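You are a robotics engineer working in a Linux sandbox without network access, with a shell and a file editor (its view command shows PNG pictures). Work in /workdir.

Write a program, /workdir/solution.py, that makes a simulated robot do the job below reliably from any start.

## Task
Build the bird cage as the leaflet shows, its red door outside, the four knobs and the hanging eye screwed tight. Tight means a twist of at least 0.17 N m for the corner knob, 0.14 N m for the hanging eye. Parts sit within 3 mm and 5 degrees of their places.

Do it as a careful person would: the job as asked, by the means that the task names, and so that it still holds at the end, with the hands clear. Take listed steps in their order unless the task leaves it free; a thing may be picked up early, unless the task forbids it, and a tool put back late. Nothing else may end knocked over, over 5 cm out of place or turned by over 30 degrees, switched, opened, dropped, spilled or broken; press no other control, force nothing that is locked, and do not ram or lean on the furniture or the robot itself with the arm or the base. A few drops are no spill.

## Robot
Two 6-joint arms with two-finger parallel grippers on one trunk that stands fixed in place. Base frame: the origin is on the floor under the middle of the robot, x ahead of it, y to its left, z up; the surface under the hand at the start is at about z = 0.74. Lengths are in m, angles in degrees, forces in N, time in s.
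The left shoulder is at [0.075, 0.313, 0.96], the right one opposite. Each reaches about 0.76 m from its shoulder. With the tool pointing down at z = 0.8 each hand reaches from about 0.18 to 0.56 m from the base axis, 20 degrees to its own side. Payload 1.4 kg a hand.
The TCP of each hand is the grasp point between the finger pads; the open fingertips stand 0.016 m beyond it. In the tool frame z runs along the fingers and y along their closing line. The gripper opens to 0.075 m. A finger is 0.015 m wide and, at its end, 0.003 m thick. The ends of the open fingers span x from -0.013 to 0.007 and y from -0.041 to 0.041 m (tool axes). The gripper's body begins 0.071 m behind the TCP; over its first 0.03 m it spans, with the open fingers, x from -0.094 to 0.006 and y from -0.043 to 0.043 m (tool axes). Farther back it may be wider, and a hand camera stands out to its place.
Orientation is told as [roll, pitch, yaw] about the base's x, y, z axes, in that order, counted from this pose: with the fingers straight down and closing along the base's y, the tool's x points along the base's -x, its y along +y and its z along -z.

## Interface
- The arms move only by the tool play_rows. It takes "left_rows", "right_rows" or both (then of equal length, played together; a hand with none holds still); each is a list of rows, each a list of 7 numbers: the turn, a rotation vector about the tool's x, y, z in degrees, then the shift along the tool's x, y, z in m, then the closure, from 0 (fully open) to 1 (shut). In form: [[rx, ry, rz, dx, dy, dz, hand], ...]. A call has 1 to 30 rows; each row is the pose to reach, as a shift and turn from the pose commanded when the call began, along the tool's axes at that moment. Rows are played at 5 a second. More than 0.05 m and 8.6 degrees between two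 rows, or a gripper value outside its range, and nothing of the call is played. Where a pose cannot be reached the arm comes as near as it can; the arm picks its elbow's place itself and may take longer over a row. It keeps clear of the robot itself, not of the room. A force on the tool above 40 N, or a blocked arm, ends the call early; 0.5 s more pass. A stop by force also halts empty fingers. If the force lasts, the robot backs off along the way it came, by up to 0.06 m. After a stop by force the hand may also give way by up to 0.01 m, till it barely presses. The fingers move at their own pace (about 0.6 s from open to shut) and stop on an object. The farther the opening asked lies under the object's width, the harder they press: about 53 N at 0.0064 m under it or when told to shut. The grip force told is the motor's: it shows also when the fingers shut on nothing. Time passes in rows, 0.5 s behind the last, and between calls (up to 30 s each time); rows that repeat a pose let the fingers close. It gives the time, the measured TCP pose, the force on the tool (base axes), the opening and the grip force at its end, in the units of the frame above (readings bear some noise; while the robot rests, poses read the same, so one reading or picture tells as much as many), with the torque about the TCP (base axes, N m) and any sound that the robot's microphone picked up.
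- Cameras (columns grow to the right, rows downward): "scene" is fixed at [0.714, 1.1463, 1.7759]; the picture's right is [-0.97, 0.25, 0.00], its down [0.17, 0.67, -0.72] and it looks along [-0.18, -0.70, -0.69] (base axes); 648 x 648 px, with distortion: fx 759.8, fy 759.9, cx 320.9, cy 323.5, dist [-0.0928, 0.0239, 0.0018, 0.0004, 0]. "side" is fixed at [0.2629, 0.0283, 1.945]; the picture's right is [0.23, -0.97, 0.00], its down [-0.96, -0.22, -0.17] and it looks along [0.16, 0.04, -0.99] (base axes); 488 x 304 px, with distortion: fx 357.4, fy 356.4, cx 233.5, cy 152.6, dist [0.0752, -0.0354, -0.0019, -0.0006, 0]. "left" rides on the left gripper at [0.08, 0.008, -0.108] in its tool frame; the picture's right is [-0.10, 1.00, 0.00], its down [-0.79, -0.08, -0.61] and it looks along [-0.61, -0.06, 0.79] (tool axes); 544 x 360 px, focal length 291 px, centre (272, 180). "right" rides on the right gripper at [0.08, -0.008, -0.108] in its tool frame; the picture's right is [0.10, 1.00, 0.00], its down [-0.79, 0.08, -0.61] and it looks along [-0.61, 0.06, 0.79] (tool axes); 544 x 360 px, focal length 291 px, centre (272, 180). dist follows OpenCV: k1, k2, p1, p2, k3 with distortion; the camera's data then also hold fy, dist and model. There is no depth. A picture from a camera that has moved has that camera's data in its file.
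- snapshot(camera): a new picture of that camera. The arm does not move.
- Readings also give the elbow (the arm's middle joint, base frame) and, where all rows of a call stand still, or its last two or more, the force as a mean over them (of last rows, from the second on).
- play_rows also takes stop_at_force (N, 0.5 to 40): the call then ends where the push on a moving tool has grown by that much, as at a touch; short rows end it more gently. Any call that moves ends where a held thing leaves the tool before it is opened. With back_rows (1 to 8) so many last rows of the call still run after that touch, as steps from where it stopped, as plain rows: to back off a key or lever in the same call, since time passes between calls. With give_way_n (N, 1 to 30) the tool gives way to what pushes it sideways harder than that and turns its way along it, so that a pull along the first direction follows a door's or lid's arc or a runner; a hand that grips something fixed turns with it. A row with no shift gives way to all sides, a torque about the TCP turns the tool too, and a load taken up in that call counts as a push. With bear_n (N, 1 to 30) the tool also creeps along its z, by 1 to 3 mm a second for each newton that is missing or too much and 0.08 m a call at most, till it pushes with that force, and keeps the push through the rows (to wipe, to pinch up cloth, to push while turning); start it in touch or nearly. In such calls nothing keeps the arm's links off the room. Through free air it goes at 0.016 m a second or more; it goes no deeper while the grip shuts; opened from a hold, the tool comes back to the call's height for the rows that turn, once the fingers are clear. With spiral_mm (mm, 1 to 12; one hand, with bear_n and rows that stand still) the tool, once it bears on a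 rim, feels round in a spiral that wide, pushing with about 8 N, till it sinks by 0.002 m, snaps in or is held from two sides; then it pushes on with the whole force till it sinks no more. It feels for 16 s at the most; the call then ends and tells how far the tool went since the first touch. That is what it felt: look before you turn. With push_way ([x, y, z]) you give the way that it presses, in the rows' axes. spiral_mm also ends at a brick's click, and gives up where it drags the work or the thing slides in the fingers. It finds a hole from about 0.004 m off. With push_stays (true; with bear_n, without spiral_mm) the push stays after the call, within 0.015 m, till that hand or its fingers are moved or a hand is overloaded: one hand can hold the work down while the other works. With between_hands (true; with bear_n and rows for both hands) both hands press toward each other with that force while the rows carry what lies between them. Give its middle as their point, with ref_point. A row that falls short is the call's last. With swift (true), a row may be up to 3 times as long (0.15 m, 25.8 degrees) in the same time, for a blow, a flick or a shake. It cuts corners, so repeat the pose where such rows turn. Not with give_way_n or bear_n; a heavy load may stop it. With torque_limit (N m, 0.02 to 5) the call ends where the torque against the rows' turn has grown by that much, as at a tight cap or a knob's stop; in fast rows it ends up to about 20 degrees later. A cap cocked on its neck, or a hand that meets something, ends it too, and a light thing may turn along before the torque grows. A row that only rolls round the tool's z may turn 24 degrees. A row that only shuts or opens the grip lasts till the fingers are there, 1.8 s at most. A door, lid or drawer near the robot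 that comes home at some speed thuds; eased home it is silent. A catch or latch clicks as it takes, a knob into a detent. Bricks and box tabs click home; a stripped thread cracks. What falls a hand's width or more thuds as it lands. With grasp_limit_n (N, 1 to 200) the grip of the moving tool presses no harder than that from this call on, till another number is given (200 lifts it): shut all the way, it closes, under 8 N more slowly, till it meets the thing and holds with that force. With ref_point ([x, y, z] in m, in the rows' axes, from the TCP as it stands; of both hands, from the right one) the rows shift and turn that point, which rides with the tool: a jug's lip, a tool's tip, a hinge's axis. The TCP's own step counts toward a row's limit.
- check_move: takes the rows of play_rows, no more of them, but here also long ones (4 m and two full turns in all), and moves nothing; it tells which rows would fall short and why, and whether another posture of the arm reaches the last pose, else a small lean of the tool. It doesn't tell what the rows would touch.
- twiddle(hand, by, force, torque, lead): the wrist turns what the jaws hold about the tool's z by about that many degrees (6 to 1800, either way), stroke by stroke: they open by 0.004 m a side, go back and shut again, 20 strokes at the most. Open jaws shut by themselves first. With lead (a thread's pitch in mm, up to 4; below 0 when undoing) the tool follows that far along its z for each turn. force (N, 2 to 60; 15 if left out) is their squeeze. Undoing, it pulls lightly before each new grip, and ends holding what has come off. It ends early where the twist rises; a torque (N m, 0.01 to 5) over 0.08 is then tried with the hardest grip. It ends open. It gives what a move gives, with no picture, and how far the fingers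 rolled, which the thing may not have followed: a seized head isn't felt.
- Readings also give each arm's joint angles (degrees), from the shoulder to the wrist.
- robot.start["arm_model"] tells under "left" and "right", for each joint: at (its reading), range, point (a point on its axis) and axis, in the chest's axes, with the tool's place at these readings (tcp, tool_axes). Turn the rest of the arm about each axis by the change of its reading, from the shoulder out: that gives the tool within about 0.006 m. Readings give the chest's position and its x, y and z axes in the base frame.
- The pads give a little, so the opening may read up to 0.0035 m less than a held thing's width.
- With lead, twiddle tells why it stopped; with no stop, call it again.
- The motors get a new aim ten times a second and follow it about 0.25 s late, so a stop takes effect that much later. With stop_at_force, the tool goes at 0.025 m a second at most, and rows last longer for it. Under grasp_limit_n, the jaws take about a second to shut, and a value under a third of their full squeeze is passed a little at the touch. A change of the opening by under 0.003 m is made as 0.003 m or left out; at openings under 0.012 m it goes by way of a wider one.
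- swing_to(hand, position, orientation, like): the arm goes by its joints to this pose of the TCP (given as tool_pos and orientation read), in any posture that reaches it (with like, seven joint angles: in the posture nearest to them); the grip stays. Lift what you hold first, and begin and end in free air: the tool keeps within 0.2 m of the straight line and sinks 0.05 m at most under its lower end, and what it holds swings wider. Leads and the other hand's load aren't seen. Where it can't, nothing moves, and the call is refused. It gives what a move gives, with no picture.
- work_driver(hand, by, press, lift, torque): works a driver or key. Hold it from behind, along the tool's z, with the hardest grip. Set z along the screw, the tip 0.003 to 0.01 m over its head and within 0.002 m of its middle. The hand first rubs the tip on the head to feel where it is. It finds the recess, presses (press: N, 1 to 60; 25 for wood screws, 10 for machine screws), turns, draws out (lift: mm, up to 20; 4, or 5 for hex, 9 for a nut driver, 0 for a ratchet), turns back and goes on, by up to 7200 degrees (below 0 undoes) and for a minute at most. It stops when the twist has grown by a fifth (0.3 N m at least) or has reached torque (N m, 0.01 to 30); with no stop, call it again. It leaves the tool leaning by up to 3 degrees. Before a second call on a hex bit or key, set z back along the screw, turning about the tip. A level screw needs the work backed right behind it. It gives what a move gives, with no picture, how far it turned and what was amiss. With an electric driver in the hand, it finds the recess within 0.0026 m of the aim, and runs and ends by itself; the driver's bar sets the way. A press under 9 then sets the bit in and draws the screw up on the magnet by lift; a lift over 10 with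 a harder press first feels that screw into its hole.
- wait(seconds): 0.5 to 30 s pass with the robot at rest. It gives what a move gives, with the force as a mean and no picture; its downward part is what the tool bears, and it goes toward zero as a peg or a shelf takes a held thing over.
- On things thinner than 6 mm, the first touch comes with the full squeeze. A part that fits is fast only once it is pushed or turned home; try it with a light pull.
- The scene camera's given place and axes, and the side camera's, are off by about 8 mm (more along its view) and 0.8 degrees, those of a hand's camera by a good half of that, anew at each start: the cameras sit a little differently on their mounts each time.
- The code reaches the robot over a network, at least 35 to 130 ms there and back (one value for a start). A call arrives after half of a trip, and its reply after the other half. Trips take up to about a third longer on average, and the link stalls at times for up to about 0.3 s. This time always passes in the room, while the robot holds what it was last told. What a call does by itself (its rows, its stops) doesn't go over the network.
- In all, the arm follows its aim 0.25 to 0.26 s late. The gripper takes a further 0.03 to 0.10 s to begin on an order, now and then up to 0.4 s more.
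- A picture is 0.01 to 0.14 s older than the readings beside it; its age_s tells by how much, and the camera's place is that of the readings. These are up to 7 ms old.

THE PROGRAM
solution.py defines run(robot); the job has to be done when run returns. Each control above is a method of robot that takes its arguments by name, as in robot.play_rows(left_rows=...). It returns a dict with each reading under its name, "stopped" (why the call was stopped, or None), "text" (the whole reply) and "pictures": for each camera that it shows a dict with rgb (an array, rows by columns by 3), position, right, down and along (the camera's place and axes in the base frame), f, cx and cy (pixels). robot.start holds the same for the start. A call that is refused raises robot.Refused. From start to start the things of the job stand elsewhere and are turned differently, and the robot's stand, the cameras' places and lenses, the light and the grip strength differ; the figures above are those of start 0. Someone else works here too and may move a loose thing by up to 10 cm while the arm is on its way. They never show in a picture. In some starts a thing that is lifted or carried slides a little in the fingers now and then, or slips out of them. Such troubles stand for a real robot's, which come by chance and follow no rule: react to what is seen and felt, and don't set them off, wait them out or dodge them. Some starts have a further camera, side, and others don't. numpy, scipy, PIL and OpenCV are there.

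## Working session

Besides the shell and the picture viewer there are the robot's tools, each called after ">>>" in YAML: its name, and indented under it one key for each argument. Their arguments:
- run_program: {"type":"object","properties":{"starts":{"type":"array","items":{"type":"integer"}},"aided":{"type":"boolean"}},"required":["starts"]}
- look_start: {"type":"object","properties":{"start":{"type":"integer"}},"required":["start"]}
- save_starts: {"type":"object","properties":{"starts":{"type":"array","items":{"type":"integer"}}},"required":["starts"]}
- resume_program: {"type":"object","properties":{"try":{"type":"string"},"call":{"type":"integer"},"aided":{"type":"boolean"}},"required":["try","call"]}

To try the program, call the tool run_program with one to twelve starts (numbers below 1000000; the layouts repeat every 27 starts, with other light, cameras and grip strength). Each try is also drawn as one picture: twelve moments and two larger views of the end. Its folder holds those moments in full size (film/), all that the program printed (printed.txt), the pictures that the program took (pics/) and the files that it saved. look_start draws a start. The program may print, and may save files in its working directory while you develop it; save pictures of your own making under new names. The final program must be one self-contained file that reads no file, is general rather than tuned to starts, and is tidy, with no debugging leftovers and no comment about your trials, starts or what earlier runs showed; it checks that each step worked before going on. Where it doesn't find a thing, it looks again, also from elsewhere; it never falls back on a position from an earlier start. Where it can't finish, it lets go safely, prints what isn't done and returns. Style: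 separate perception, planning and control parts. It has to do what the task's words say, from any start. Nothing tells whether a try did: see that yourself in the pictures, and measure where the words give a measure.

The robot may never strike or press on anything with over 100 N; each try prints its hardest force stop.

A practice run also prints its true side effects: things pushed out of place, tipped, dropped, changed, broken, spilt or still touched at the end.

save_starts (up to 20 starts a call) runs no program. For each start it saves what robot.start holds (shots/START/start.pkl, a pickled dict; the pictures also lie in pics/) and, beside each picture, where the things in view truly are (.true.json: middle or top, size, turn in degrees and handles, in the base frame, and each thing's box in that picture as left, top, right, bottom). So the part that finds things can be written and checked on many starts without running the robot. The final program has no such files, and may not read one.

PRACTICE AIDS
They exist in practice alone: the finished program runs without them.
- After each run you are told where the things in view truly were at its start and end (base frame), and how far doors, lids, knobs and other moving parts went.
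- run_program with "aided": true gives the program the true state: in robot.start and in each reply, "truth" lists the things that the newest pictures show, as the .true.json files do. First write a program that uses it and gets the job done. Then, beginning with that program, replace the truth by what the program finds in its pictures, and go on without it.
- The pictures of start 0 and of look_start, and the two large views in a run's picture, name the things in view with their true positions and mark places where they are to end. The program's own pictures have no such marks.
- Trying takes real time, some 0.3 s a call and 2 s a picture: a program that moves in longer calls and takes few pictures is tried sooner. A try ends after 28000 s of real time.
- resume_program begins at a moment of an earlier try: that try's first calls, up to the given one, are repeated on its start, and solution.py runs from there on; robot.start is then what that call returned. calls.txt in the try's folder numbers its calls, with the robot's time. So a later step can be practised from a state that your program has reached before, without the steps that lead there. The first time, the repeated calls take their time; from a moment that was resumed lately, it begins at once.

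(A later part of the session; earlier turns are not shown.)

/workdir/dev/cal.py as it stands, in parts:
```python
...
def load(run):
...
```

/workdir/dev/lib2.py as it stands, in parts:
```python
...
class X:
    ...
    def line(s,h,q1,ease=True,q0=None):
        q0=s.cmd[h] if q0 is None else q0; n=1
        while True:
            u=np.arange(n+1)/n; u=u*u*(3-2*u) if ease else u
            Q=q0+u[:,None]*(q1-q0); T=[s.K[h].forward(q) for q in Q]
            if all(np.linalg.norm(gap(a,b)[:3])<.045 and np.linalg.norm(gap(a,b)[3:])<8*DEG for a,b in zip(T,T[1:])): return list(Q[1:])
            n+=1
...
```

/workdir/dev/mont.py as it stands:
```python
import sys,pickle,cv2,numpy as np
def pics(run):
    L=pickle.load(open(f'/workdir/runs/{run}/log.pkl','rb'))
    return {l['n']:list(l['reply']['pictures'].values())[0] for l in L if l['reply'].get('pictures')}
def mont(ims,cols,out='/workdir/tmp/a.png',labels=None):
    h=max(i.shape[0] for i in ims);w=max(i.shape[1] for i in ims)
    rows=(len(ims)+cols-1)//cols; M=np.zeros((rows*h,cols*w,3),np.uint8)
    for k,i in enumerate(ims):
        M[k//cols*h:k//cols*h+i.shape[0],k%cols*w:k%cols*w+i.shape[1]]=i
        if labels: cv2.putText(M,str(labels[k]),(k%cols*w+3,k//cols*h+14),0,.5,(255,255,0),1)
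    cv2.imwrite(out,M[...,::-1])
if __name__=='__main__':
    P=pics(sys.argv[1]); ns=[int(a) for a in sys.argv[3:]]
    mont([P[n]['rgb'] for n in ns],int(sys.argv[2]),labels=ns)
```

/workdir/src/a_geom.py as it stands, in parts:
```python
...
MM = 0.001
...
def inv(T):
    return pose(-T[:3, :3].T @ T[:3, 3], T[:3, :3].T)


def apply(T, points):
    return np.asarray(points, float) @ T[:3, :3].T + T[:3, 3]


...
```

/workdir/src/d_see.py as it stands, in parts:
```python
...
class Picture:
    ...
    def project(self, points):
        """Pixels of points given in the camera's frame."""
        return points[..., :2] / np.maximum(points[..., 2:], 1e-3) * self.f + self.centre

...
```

View /workdir/tmp/a.png

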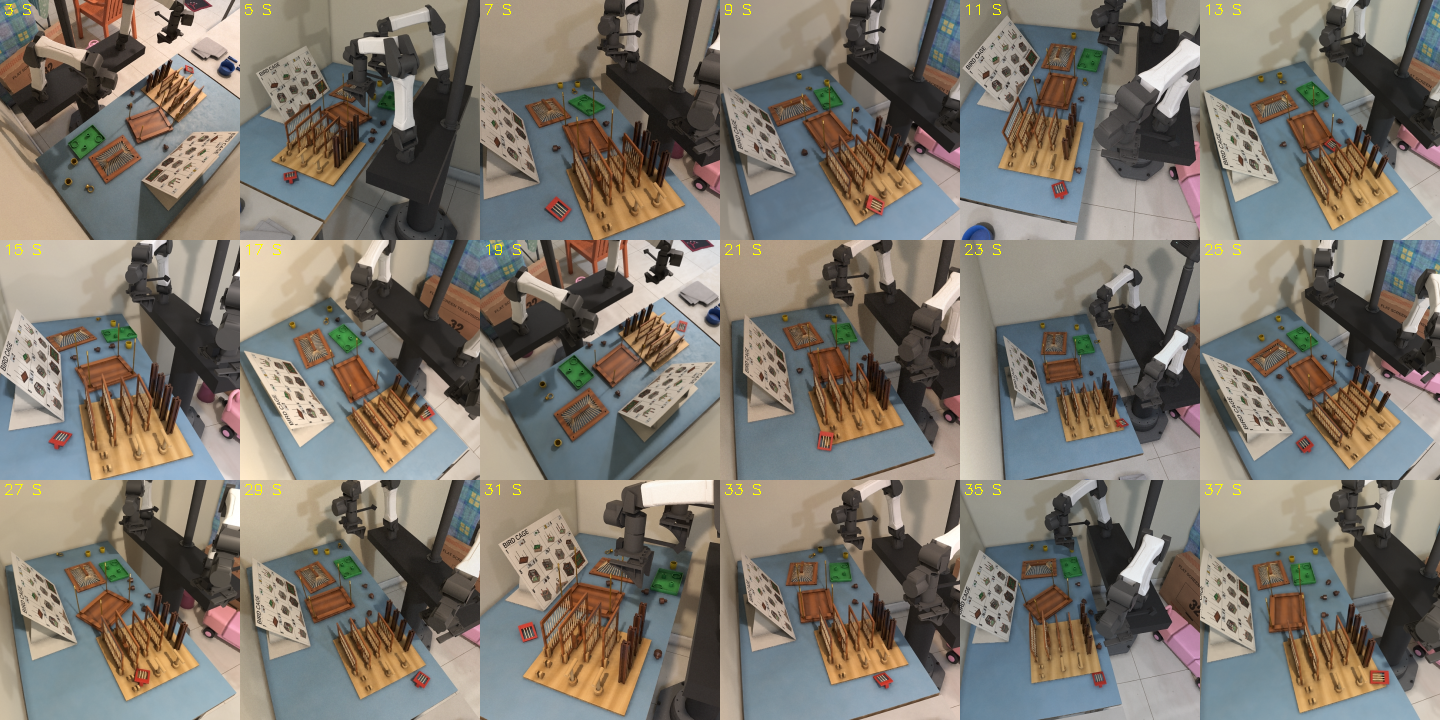

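```bash
cd /workdir/dev; cat > t.py <<'EOF'
from cal import *
ims=[];lab=[]
for s in range(0,40):
    T={}
    for f in glob.glob(f'/workdir/shots/{s}/pics/*.true.json'):
        for t in json.load(open(f))['things']: T.setdefault(t['name'],{})[f.split('_')[-1].split('.')[0]]=t
    d=list(T['cage door'].values())[0]; r=list(T['long cage panel'].values())[0]['centre']; b=list(T['cage base'].values())[0]
    if s==0: print(d)
    print(s,'rack',r[:2],'base',np.round(b['centre'][:2],2),round(b['yaw']),'door rel',np.round((np.array(d['centre'])-[r[0],r[1],.74])*1e3),round(d['yaw']),d['foot_top_z'],{k:v for k,v in d.items() if k not in('name','centre','yaw','foot_top_z','box','size','box_px')})
EOF
python3 t.py | cut -c1-220
```

```text
{'name': 'cage door', 'centre': [0.57, 0.566, 0.753], 'size': [0.052, 0.024, 0.066], 'yaw': 143.0, 'tilt': 69, 'foot_top_z': [0.73, 0.776], 'box': [87, 79, 111, 102]}
0 rack [0.63, 0.43] base [0.56 0.19] 28 door rel [-60. 136.  13.] 143 [0.73, 0.776] {'tilt': 69}
1 rack [0.63, 0.38] base [0.57 0.16] 8 door rel [-292.  221.    5.] -67 [0.722, 0.768] {'tilt': 69}
2 rack [0.63, 0.28] base [ 0.6  -0.05] -179 door rel [-229.  232.    5.] 113 [0.722, 0.768] {'tilt': 69}
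3 rack [0.63, 0.33] base [0.55 0.08] 70 door rel [-187.  268.    5.] -46 [0.722, 0.768] {'tilt': 69}
4 rack [0.58, 0.33] base [0.57 0.09] -178 door rel [124.  23.   5.] 49 [0.722, 0.768] {'tilt': 69}
5 rack [0.58, 0.28] base [0.49 0.  ] 160 door rel [-112.  229.    5.] -137 [0.722, 0.768] {'tilt': 69}
6 rack [0.63, 0.23] base [ 0.61 -0.05] 84 door rel [-161.  228.    5.] -175 [0.722, 0.768] {'tilt': 69}
7 rack [0.58, 0.33] base [0.47 0.06] -90 door rel [100.  47.   5.] 36 [0.722, 0.768] {'tilt': 69}
8 rack [0.58, 0.38] base [0.5  0.13] -147 door rel [-270.  220.    5.] -180 [0.722, 0.768] {'tilt': 69}
9 rack [0.63, 0.28] base [0.54 0.02] -88 door rel [-66. 162.  13.] 41 [0.73, 0.776] {'tilt': 69}
10 rack [0.68, 0.23] base [ 0.66 -0.05] 81 door rel [-279.  151.    8.] -116 [0.729, 0.767] {'tilt': 78}
11 rack [0.68, 0.38] base [0.56 0.09] -92 door rel [-253.  230.    5.] -150 [0.722, 0.768] {'tilt': 69}
12 rack [0.58, 0.33] base [0.51 0.05] 167 door rel [-202. -119.   10.] 161 [0.723, 0.777] {'tilt': 61}
13 rack [0.68, 0.33] base [0.58 0.05] -92 door rel [-155. -136.   18.] -163 [0.743, 0.773] {'tilt': 86}
14 rack [0.58, 0.33] base [0.48 0.08] -93 door rel [130. -25.   5.] -162 [0.722, 0.768] {'tilt': 69}
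15 rack [0.63, 0.43] base [0.52 0.16] 13 door rel [107.  29.   5.] 150 [0.722, 0.768] {'tilt': 69}
16 rack [0.68, 0.23] base [ 0.65 -0.04] 110 door rel [-236.  174.   10.] -11 [0.723, 0.777] {'tilt': 61}
17 rack [0.63, 0.28] base [0.51 0.02] -97 door rel [-294.  101.    8.] -98 [0.729, 0.767] {'tilt': 78}
18 rack [0.63, 0.28] base [0.51 0.02] -94 door rel [ 29. 183.  10.] -22 [0.723, 0.777] {'tilt': 61}
19 rack [0.63, 0.28] base [0.5  0.03] -85 door rel [-90. 249.   5.] -147 [0.722, 0.768] {'tilt': 69}
20 rack [0.58, 0.33] base [0.47 0.06] -90 door rel [-92. 249.   5.] -169 [0.722, 0.768] {'tilt': 69}
21 rack [0.63, 0.28] base [0.52 0.02] -90 door rel [ 24. 167.  10.] -27 [0.723, 0.777] {'tilt': 61}
22 rack [0.68, 0.23] base [ 0.66 -0.06] 7 door rel [-132. -116.   11.] 97 [0.722, 0.781] {'tilt': 68}
23 rack [0.68, 0.28] base [ 0.63 -0.03] 0 door rel [-283.  151.   10.] 112 [0.723, 0.777] {'tilt': 61}
24 rack [0.63, 0.38] base [0.56 0.15] -24 door rel [113.   1.   5.] -159 [0.722, 0.768] {'tilt': 69}
25 rack [0.63, 0.38] base [0.51 0.11] -93 door rel [112.   2.   5.] -179 [0.722, 0.768] {'tilt': 69}
26 rack [0.63, 0.38] base [0.63 0.12] 104 door rel [-32. 263.   5.] 21 [0.722, 0.768] {'tilt': 69}
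27 rack [0.63, 0.43] base [0.56 0.19] 28 door rel [-60. 136.  13.] 143 [0.73, 0.776] {'tilt': 69}
28 rack [0.63, 0.38] base [0.57 0.16] 8 door rel [-292.  221.    5.] -67 [0.722, 0.768] {'tilt': 69}
29 rack [0.63, 0.28] base [ 0.6  -0.05] -179 door rel [-229.  232.    5.] 113 [0.722, 0.768] {'tilt': 69}
30 rack [0.63, 0.33] base [0.55 0.08] 70 door rel [-186.  268.    5.] -46 [0.722, 0.768] {'tilt': 69}
31 rack [0.58, 0.33] base [0.57 0.09] -178 door rel [124.  23.   5.] 49 [0.722, 0.768] {'tilt': 69}
32 rack [0.58, 0.28] base [0.49 0.  ] 160 door rel [-112.  229.    5.] -137 [0.722, 0.768] {'tilt': 69}
33 rack [0.63, 0.23] base [ 0.61 -0.05] 84 door rel [-161.  228.    5.] -175 [0.722, 0.768] {'tilt': 69}
34 rack [0.58, 0.33] base [0.47 0.06] -90 door rel [100.  47.   5.] 36 [0.722, 0.768] {'tilt': 69}
35 rack [0.58, 0.38] base [0.5  0.13] -147 door rel [-270.  220.    5.] -180 [0.722, 0.768] {'tilt': 69}
36 rack [0.63, 0.28] base [0.54 0.02] -88 door rel [-66. 162.  13.] 41 [0.73, 0.776] {'tilt': 69}
37 rack [0.68, 0.23] base [ 0.66 -0.05] 81 door rel [-279.  151.    8.] -116 [0.729, 0.767] {'tilt': 78}
38 rack [0.68, 0.38] base [0.56 0.09] -92 door rel [-253.  230.    5.] -150 [0.722, 0.768] {'tilt': 69}
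39 rack [0.58, 0.33] base [0.51 0.05] 167 door rel [-202. -119.   10.] 161 [0.723, 0.777] {'tilt': 61}
```

```bash
cd /workdir/dev; cat > t.py <<'EOF'
from ba import *
np.set_printoptions(precision=3,suppress=True,linewidth=200)
sets,P=pickle.load(open('../tmp/sets3.pkl','rb'))[:2]; K=kit(P)
# top-down rectified views of roof at two heights, and table outline/leaflet from scene pictures
ims=[]
for S in sets:
    T=[b[1] for b in S['B'] if b[0]=='roof'][0]
    for p in S['pics']:
        if p.tag=='roof' and len(ims)<2:
            for z in(.007,.038):
                g=np.stack(np.meshgrid(np.arange(-120,120,.5),np.arange(90,-90,-.5),[z*1e3]),-1)[:,:,0]*MM
                im=cv2.remap(p.rgb,p.project(apply(inv(p.C)@T,g)).astype('f'),None,cv2.INTER_CUBIC)
                for x in range(-100,101,20): cv2.line(im,(240+2*x,0),(240+2*x,8),(255,255,0))
                ims.append(im)
            print(inv(inv(p.C)@T)[:3,3])
mont(ims,2)
EOF
python3 t.py
```

```text
[0.11  0.041 0.157]
```

View /workdir/tmp/a.png

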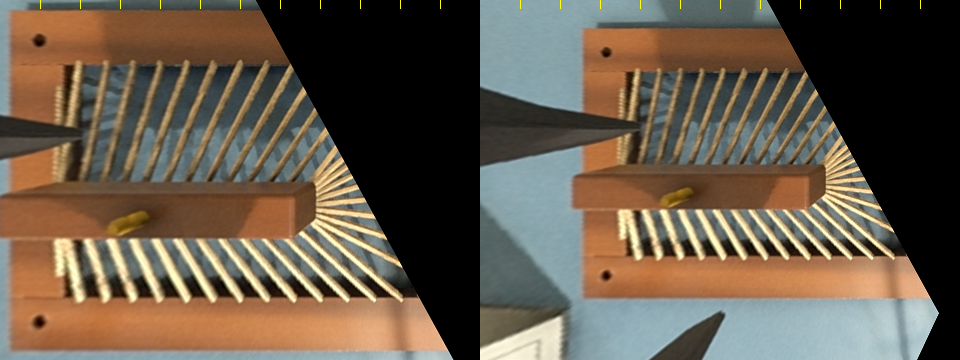

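```bash
cd /workdir; wc -l src/*.py dev/*.py; cat src/a_geom.py src/b_shape.py
```

```text
  119 src/a_geom.py
   84 src/b_shape.py
  118 src/c_arm.py
  205 src/d_see.py
   22 dev/am1.py
   39 dev/am2.py
   34 dev/am3.py
    7 dev/am4.py
   56 dev/ba.py
   62 dev/cal.py
   29 dev/col.py
   14 dev/e1.py
   26 dev/e2.py
   28 dev/e3.py
   24 dev/e4.py
   29 dev/e5.py
   13 dev/e6.py
   25 dev/e7.py
   92 dev/explib.py
   22 dev/fing.py
   64 dev/fing2.py
   22 dev/fr.py
   15 dev/fr2.py
   18 dev/kin0.py
   63 dev/kit0.py
   38 dev/lib2.py
   14 dev/mont.py
   16 dev/t.py
   15 dev/tmp_find.py
 1313 total
"""Builds the bird cage with two arms.

Parts of the program: geometry (frames, the kit's shapes, the arms), perception (edge fitting of
those shapes in pictures), planning (reach and clearance), control (moves and visual servoing)
and the job's steps.  Lengths are in m; angles are in radians unless a name says otherwise.
"""
import itertools
import math

import cv2
import numpy as np
from scipy import ndimage, optimize
from scipy.spatial.transform import Rotation

# ---------------------------------------------------------------------------- geometry: frames

MM = 0.001
DEG = math.pi / 180
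TABLE_Z = 0.74
EX, EY, EZ = np.eye(3)
HANDS = ("left", "right")


def unit(v):
    return np.asarray(v, float) / (np.linalg.norm(v) + 1e-12)


def rot_x(a):
    c, s = math.cos(a), math.sin(a)
    return np.array([[1, 0, 0], [0, c, -s], [0, s, c]])


def rot_y(a):
    c, s = math.cos(a), math.sin(a)
    return np.array([[c, 0, s], [0, 1, 0], [-s, 0, c]])


def rot_z(a):
    c, s = math.cos(a), math.sin(a)
    return np.array([[c, -s, 0], [s, c, 0], [0, 0, 1]])


def skew(v):
    return np.array([[0, -v[2], v[1]], [v[2], 0, -v[0]], [-v[1], v[0], 0]])


def rot(vector):
    return cv2.Rodrigues(np.asarray(vector, float).reshape(3, 1))[0]


def rotvec(R):
    w = 0.5 * np.array([R[2, 1] - R[1, 2], R[0, 2] - R[2, 0], R[1, 0] - R[0, 1]])
    s, c = math.sqrt(w @ w), 0.5 * (R[0, 0] + R[1, 1] + R[2, 2] - 1)
    if s < 1e-4:
        return w if c > 0 else Rotation.from_matrix(R).as_rotvec()
    return w * (math.atan2(s, c) / s)


def pose(p=(0, 0, 0), R=None):
    T = np.eye(4)
    T[:3, 3] = p
    if R is not None:
        T[:3, :3] = R
    return T


def flat_pose(x, y, yaw, z=TABLE_Z):
    return pose((x, y, z), rot_z(yaw))


def inv(T):
    return pose(-T[:3, :3].T @ T[:3, 3], T[:3, :3].T)


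def apply(T, points):
    return np.asarray(points, float) @ T[:3, :3].T + T[:3, 3]


def shifted(T, offset):
    """The pose moved by an offset given in the outer frame."""
    return pose(T[:3, 3] + offset, T[:3, :3])


def turned(T, R, about):
    """The pose turned by R about a point, both given in the outer frame."""
    return pose(about + R @ (T[:3, 3] - about), R @ T[:3, :3])


def nudge(T, d):
    """The pose changed by d: a shift and a turn about its own origin, in the outer frame."""
    return pose(T[:3, 3] + d[:3], rot(d[3:]) @ T[:3, :3])


def gap(T, U):
    """The d for which nudge(U, d) is T."""
    return np.concatenate([T[:3, 3] - U[:3, 3], rotvec(T[:3, :3] @ U[:3, :3].T)])


def yaw_of(T):
    return math.atan2(T[1, 0], T[0, 0])


def tilt_of(T):
    return math.acos(np.clip(T[2, 2], -1, 1))


def wrap(a, period=2 * math.pi):
    return (a + period / 2) % period - period / 2


def align(a, b):
    """The least turn that takes direction a to direction b."""
    a, b = unit(a), unit(b)
    axis = np.cross(a, b)
    s = np.linalg.norm(axis)
    if s < 1e-9:
        return np.eye(3) if a @ b > 0 else rot(math.pi * unit(np.cross(a, EX if abs(a[0]) < 0.9 else EY)))
    return rot(axis / s * math.atan2(s, a @ b))


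# ---------------------------------------------------------------------------- geometry: shapes

BOX, TUBE, BALL = 0, 1, 2
UNKNOWN, TABLE, WOOD, DARK, PINE, CANE, BRASS, GREEN, YELLOW, RED, BLACK, PAPER, HOLE = range(13)
CORNERS = np.array(list(itertools.product((-1.0, 1.0), repeat=3)))


class Shape:
    """A rigid thing made of boxes, tubes and balls, given in mm, with the edges that a camera sees."""

    def __init__(self):
        self.solids, self.lines, self.rounds = [], [], []

    def box(self, x, y, z, material, R=None, edges=True):
        lo, hi = np.sort(np.array([x, y, z], float) * MM, axis=1).T
        R = np.eye(3) if R is None else R
        centre, half = R @ (lo + hi) / 2, (hi - lo) / 2
        for axis, s, t in itertools.product(range(3) if edges else (), (-1, 1), (-1, 1)):
            n1, n2 = s * R[:, (axis + 1) % 3], t * R[:, (axis + 2) % 3]
            mid = centre + n1 * half[(axis + 1) % 3] + n2 * half[(axis + 2) % 3]
            run = R[:, axis] * half[axis]
            self.lines.append((mid - run, mid + run, n1, n2, len(self.solids)))
        self.solids.append((BOX, R, centre, half, 0.0, material))
        return self

    def tube(self, a, b, radius, material, bore=0.0, rims=True, edges=True):
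        a, b = np.array(a, float) * MM, np.array(b, float) * MM
        radius, bore, R = radius * MM, bore * MM, align(EZ, b - a)
        count = 12 if radius < 0.007 else 24
        circles = [(radius, 1)] + ([(bore, -1)] if bore else [])
        for (end, up), (r, out) in itertools.product(((a, -1), (b, 1)) if rims and edges else (), circles):
            for angle in np.arange(count) * 2 * math.pi / count:
                radial = R @ (math.cos(angle), math.sin(angle), 0)
                run = np.cross(R[:, 2], radial) * r * math.pi / count
                mid = end + radial * r * (1 - (math.pi / count) ** 2 / 6)
                self.lines.append((mid - run, mid + run, up * R[:, 2], out * radial, len(self.solids)))
        if edges:
            self.rounds.append(len(self.solids))
        half = np.array([radius, radius, np.linalg.norm(b - a) / 2])
        self.solids.append((TUBE, R, (a + b) / 2, half, bore, material))
        return self

    def ball(self, centre, radius, material):
        self.rounds.append(len(self.solids))
        self.solids.append((BALL, np.eye(3), np.array(centre, float) * MM, np.full(3, radius * MM), 0.0, material))
        return self

    def done(self):
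        self.kind, self.R, self.centre, self.half, self.bore, self.material = map(np.array, zip(*self.solids))
        self.corners = self.centre[:, None] + np.einsum("nij,nkj->nki", self.R, CORNERS * self.half[:, None])
        self.lo, self.hi = self.corners.min((0, 1)), self.corners.max((0, 1))
        lines = [np.array(column) for column in zip(*self.lines)] or [np.zeros((0, 3))] * 4 + [np.zeros(0, int)]
        self.line_a, self.line_b, self.line_n1, self.line_n2, self.line_solid = lines
        rounds = np.array(self.rounds, int)
        self.tubes, self.balls = rounds[self.kind[rounds] == TUBE], rounds[self.kind[rounds] == BALL]
        return self

    def outline(self, eye):
        """Edges and outlines seen from a point: their ends, solids and whether they face that point."""
        view = eye - (self.line_a + self.line_b) / 2
        facing = ((view * self.line_n1).sum(1) > 0) | ((view * self.line_n2).sum(1) > 0)
        A, B, solid = [self.line_a], [self.line_b], [self.line_solid]
        if len(self.tubes):
            axis, centre, half = self.R[self.tubes, :, 2], self.centre[self.tubes], self.half[self.tubes]
            out = eye - centre
            out -= axis * (out * axis).sum(1, keepdims=True)
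            distance = np.linalg.norm(out, axis=1, keepdims=True) + 1e-9
            cos = np.minimum(half[:, :1] / distance, 1)
            for side in (-1, 1):
                mid = centre + half[:, :1] * (cos * out + side * np.sqrt(1 - cos ** 2) * np.cross(axis, out)) / distance
                A.append(mid - axis * half[:, 2:])
                B.append(mid + axis * half[:, 2:])
                solid.append(self.tubes)
        for i in self.balls:
            R, angles = align(EZ, eye - self.centre[i]), np.arange(12) * math.pi / 6
            radial = np.outer(np.cos(angles), R[:, 0]) + np.outer(np.sin(angles), R[:, 1])
            mid, run = self.centre[i] + radial * self.half[i, 0], np.cross(R[:, 2], radial) * self.half[i, 0] / 4
            A.append(mid - run)
            B.append(mid + run)
            solid.append(np.full(12, i))
        solid = np.concatenate(solid)
        return np.vstack(A), np.vstack(B), solid, np.concatenate([facing, np.ones(len(solid) - len(facing), bool)])
```

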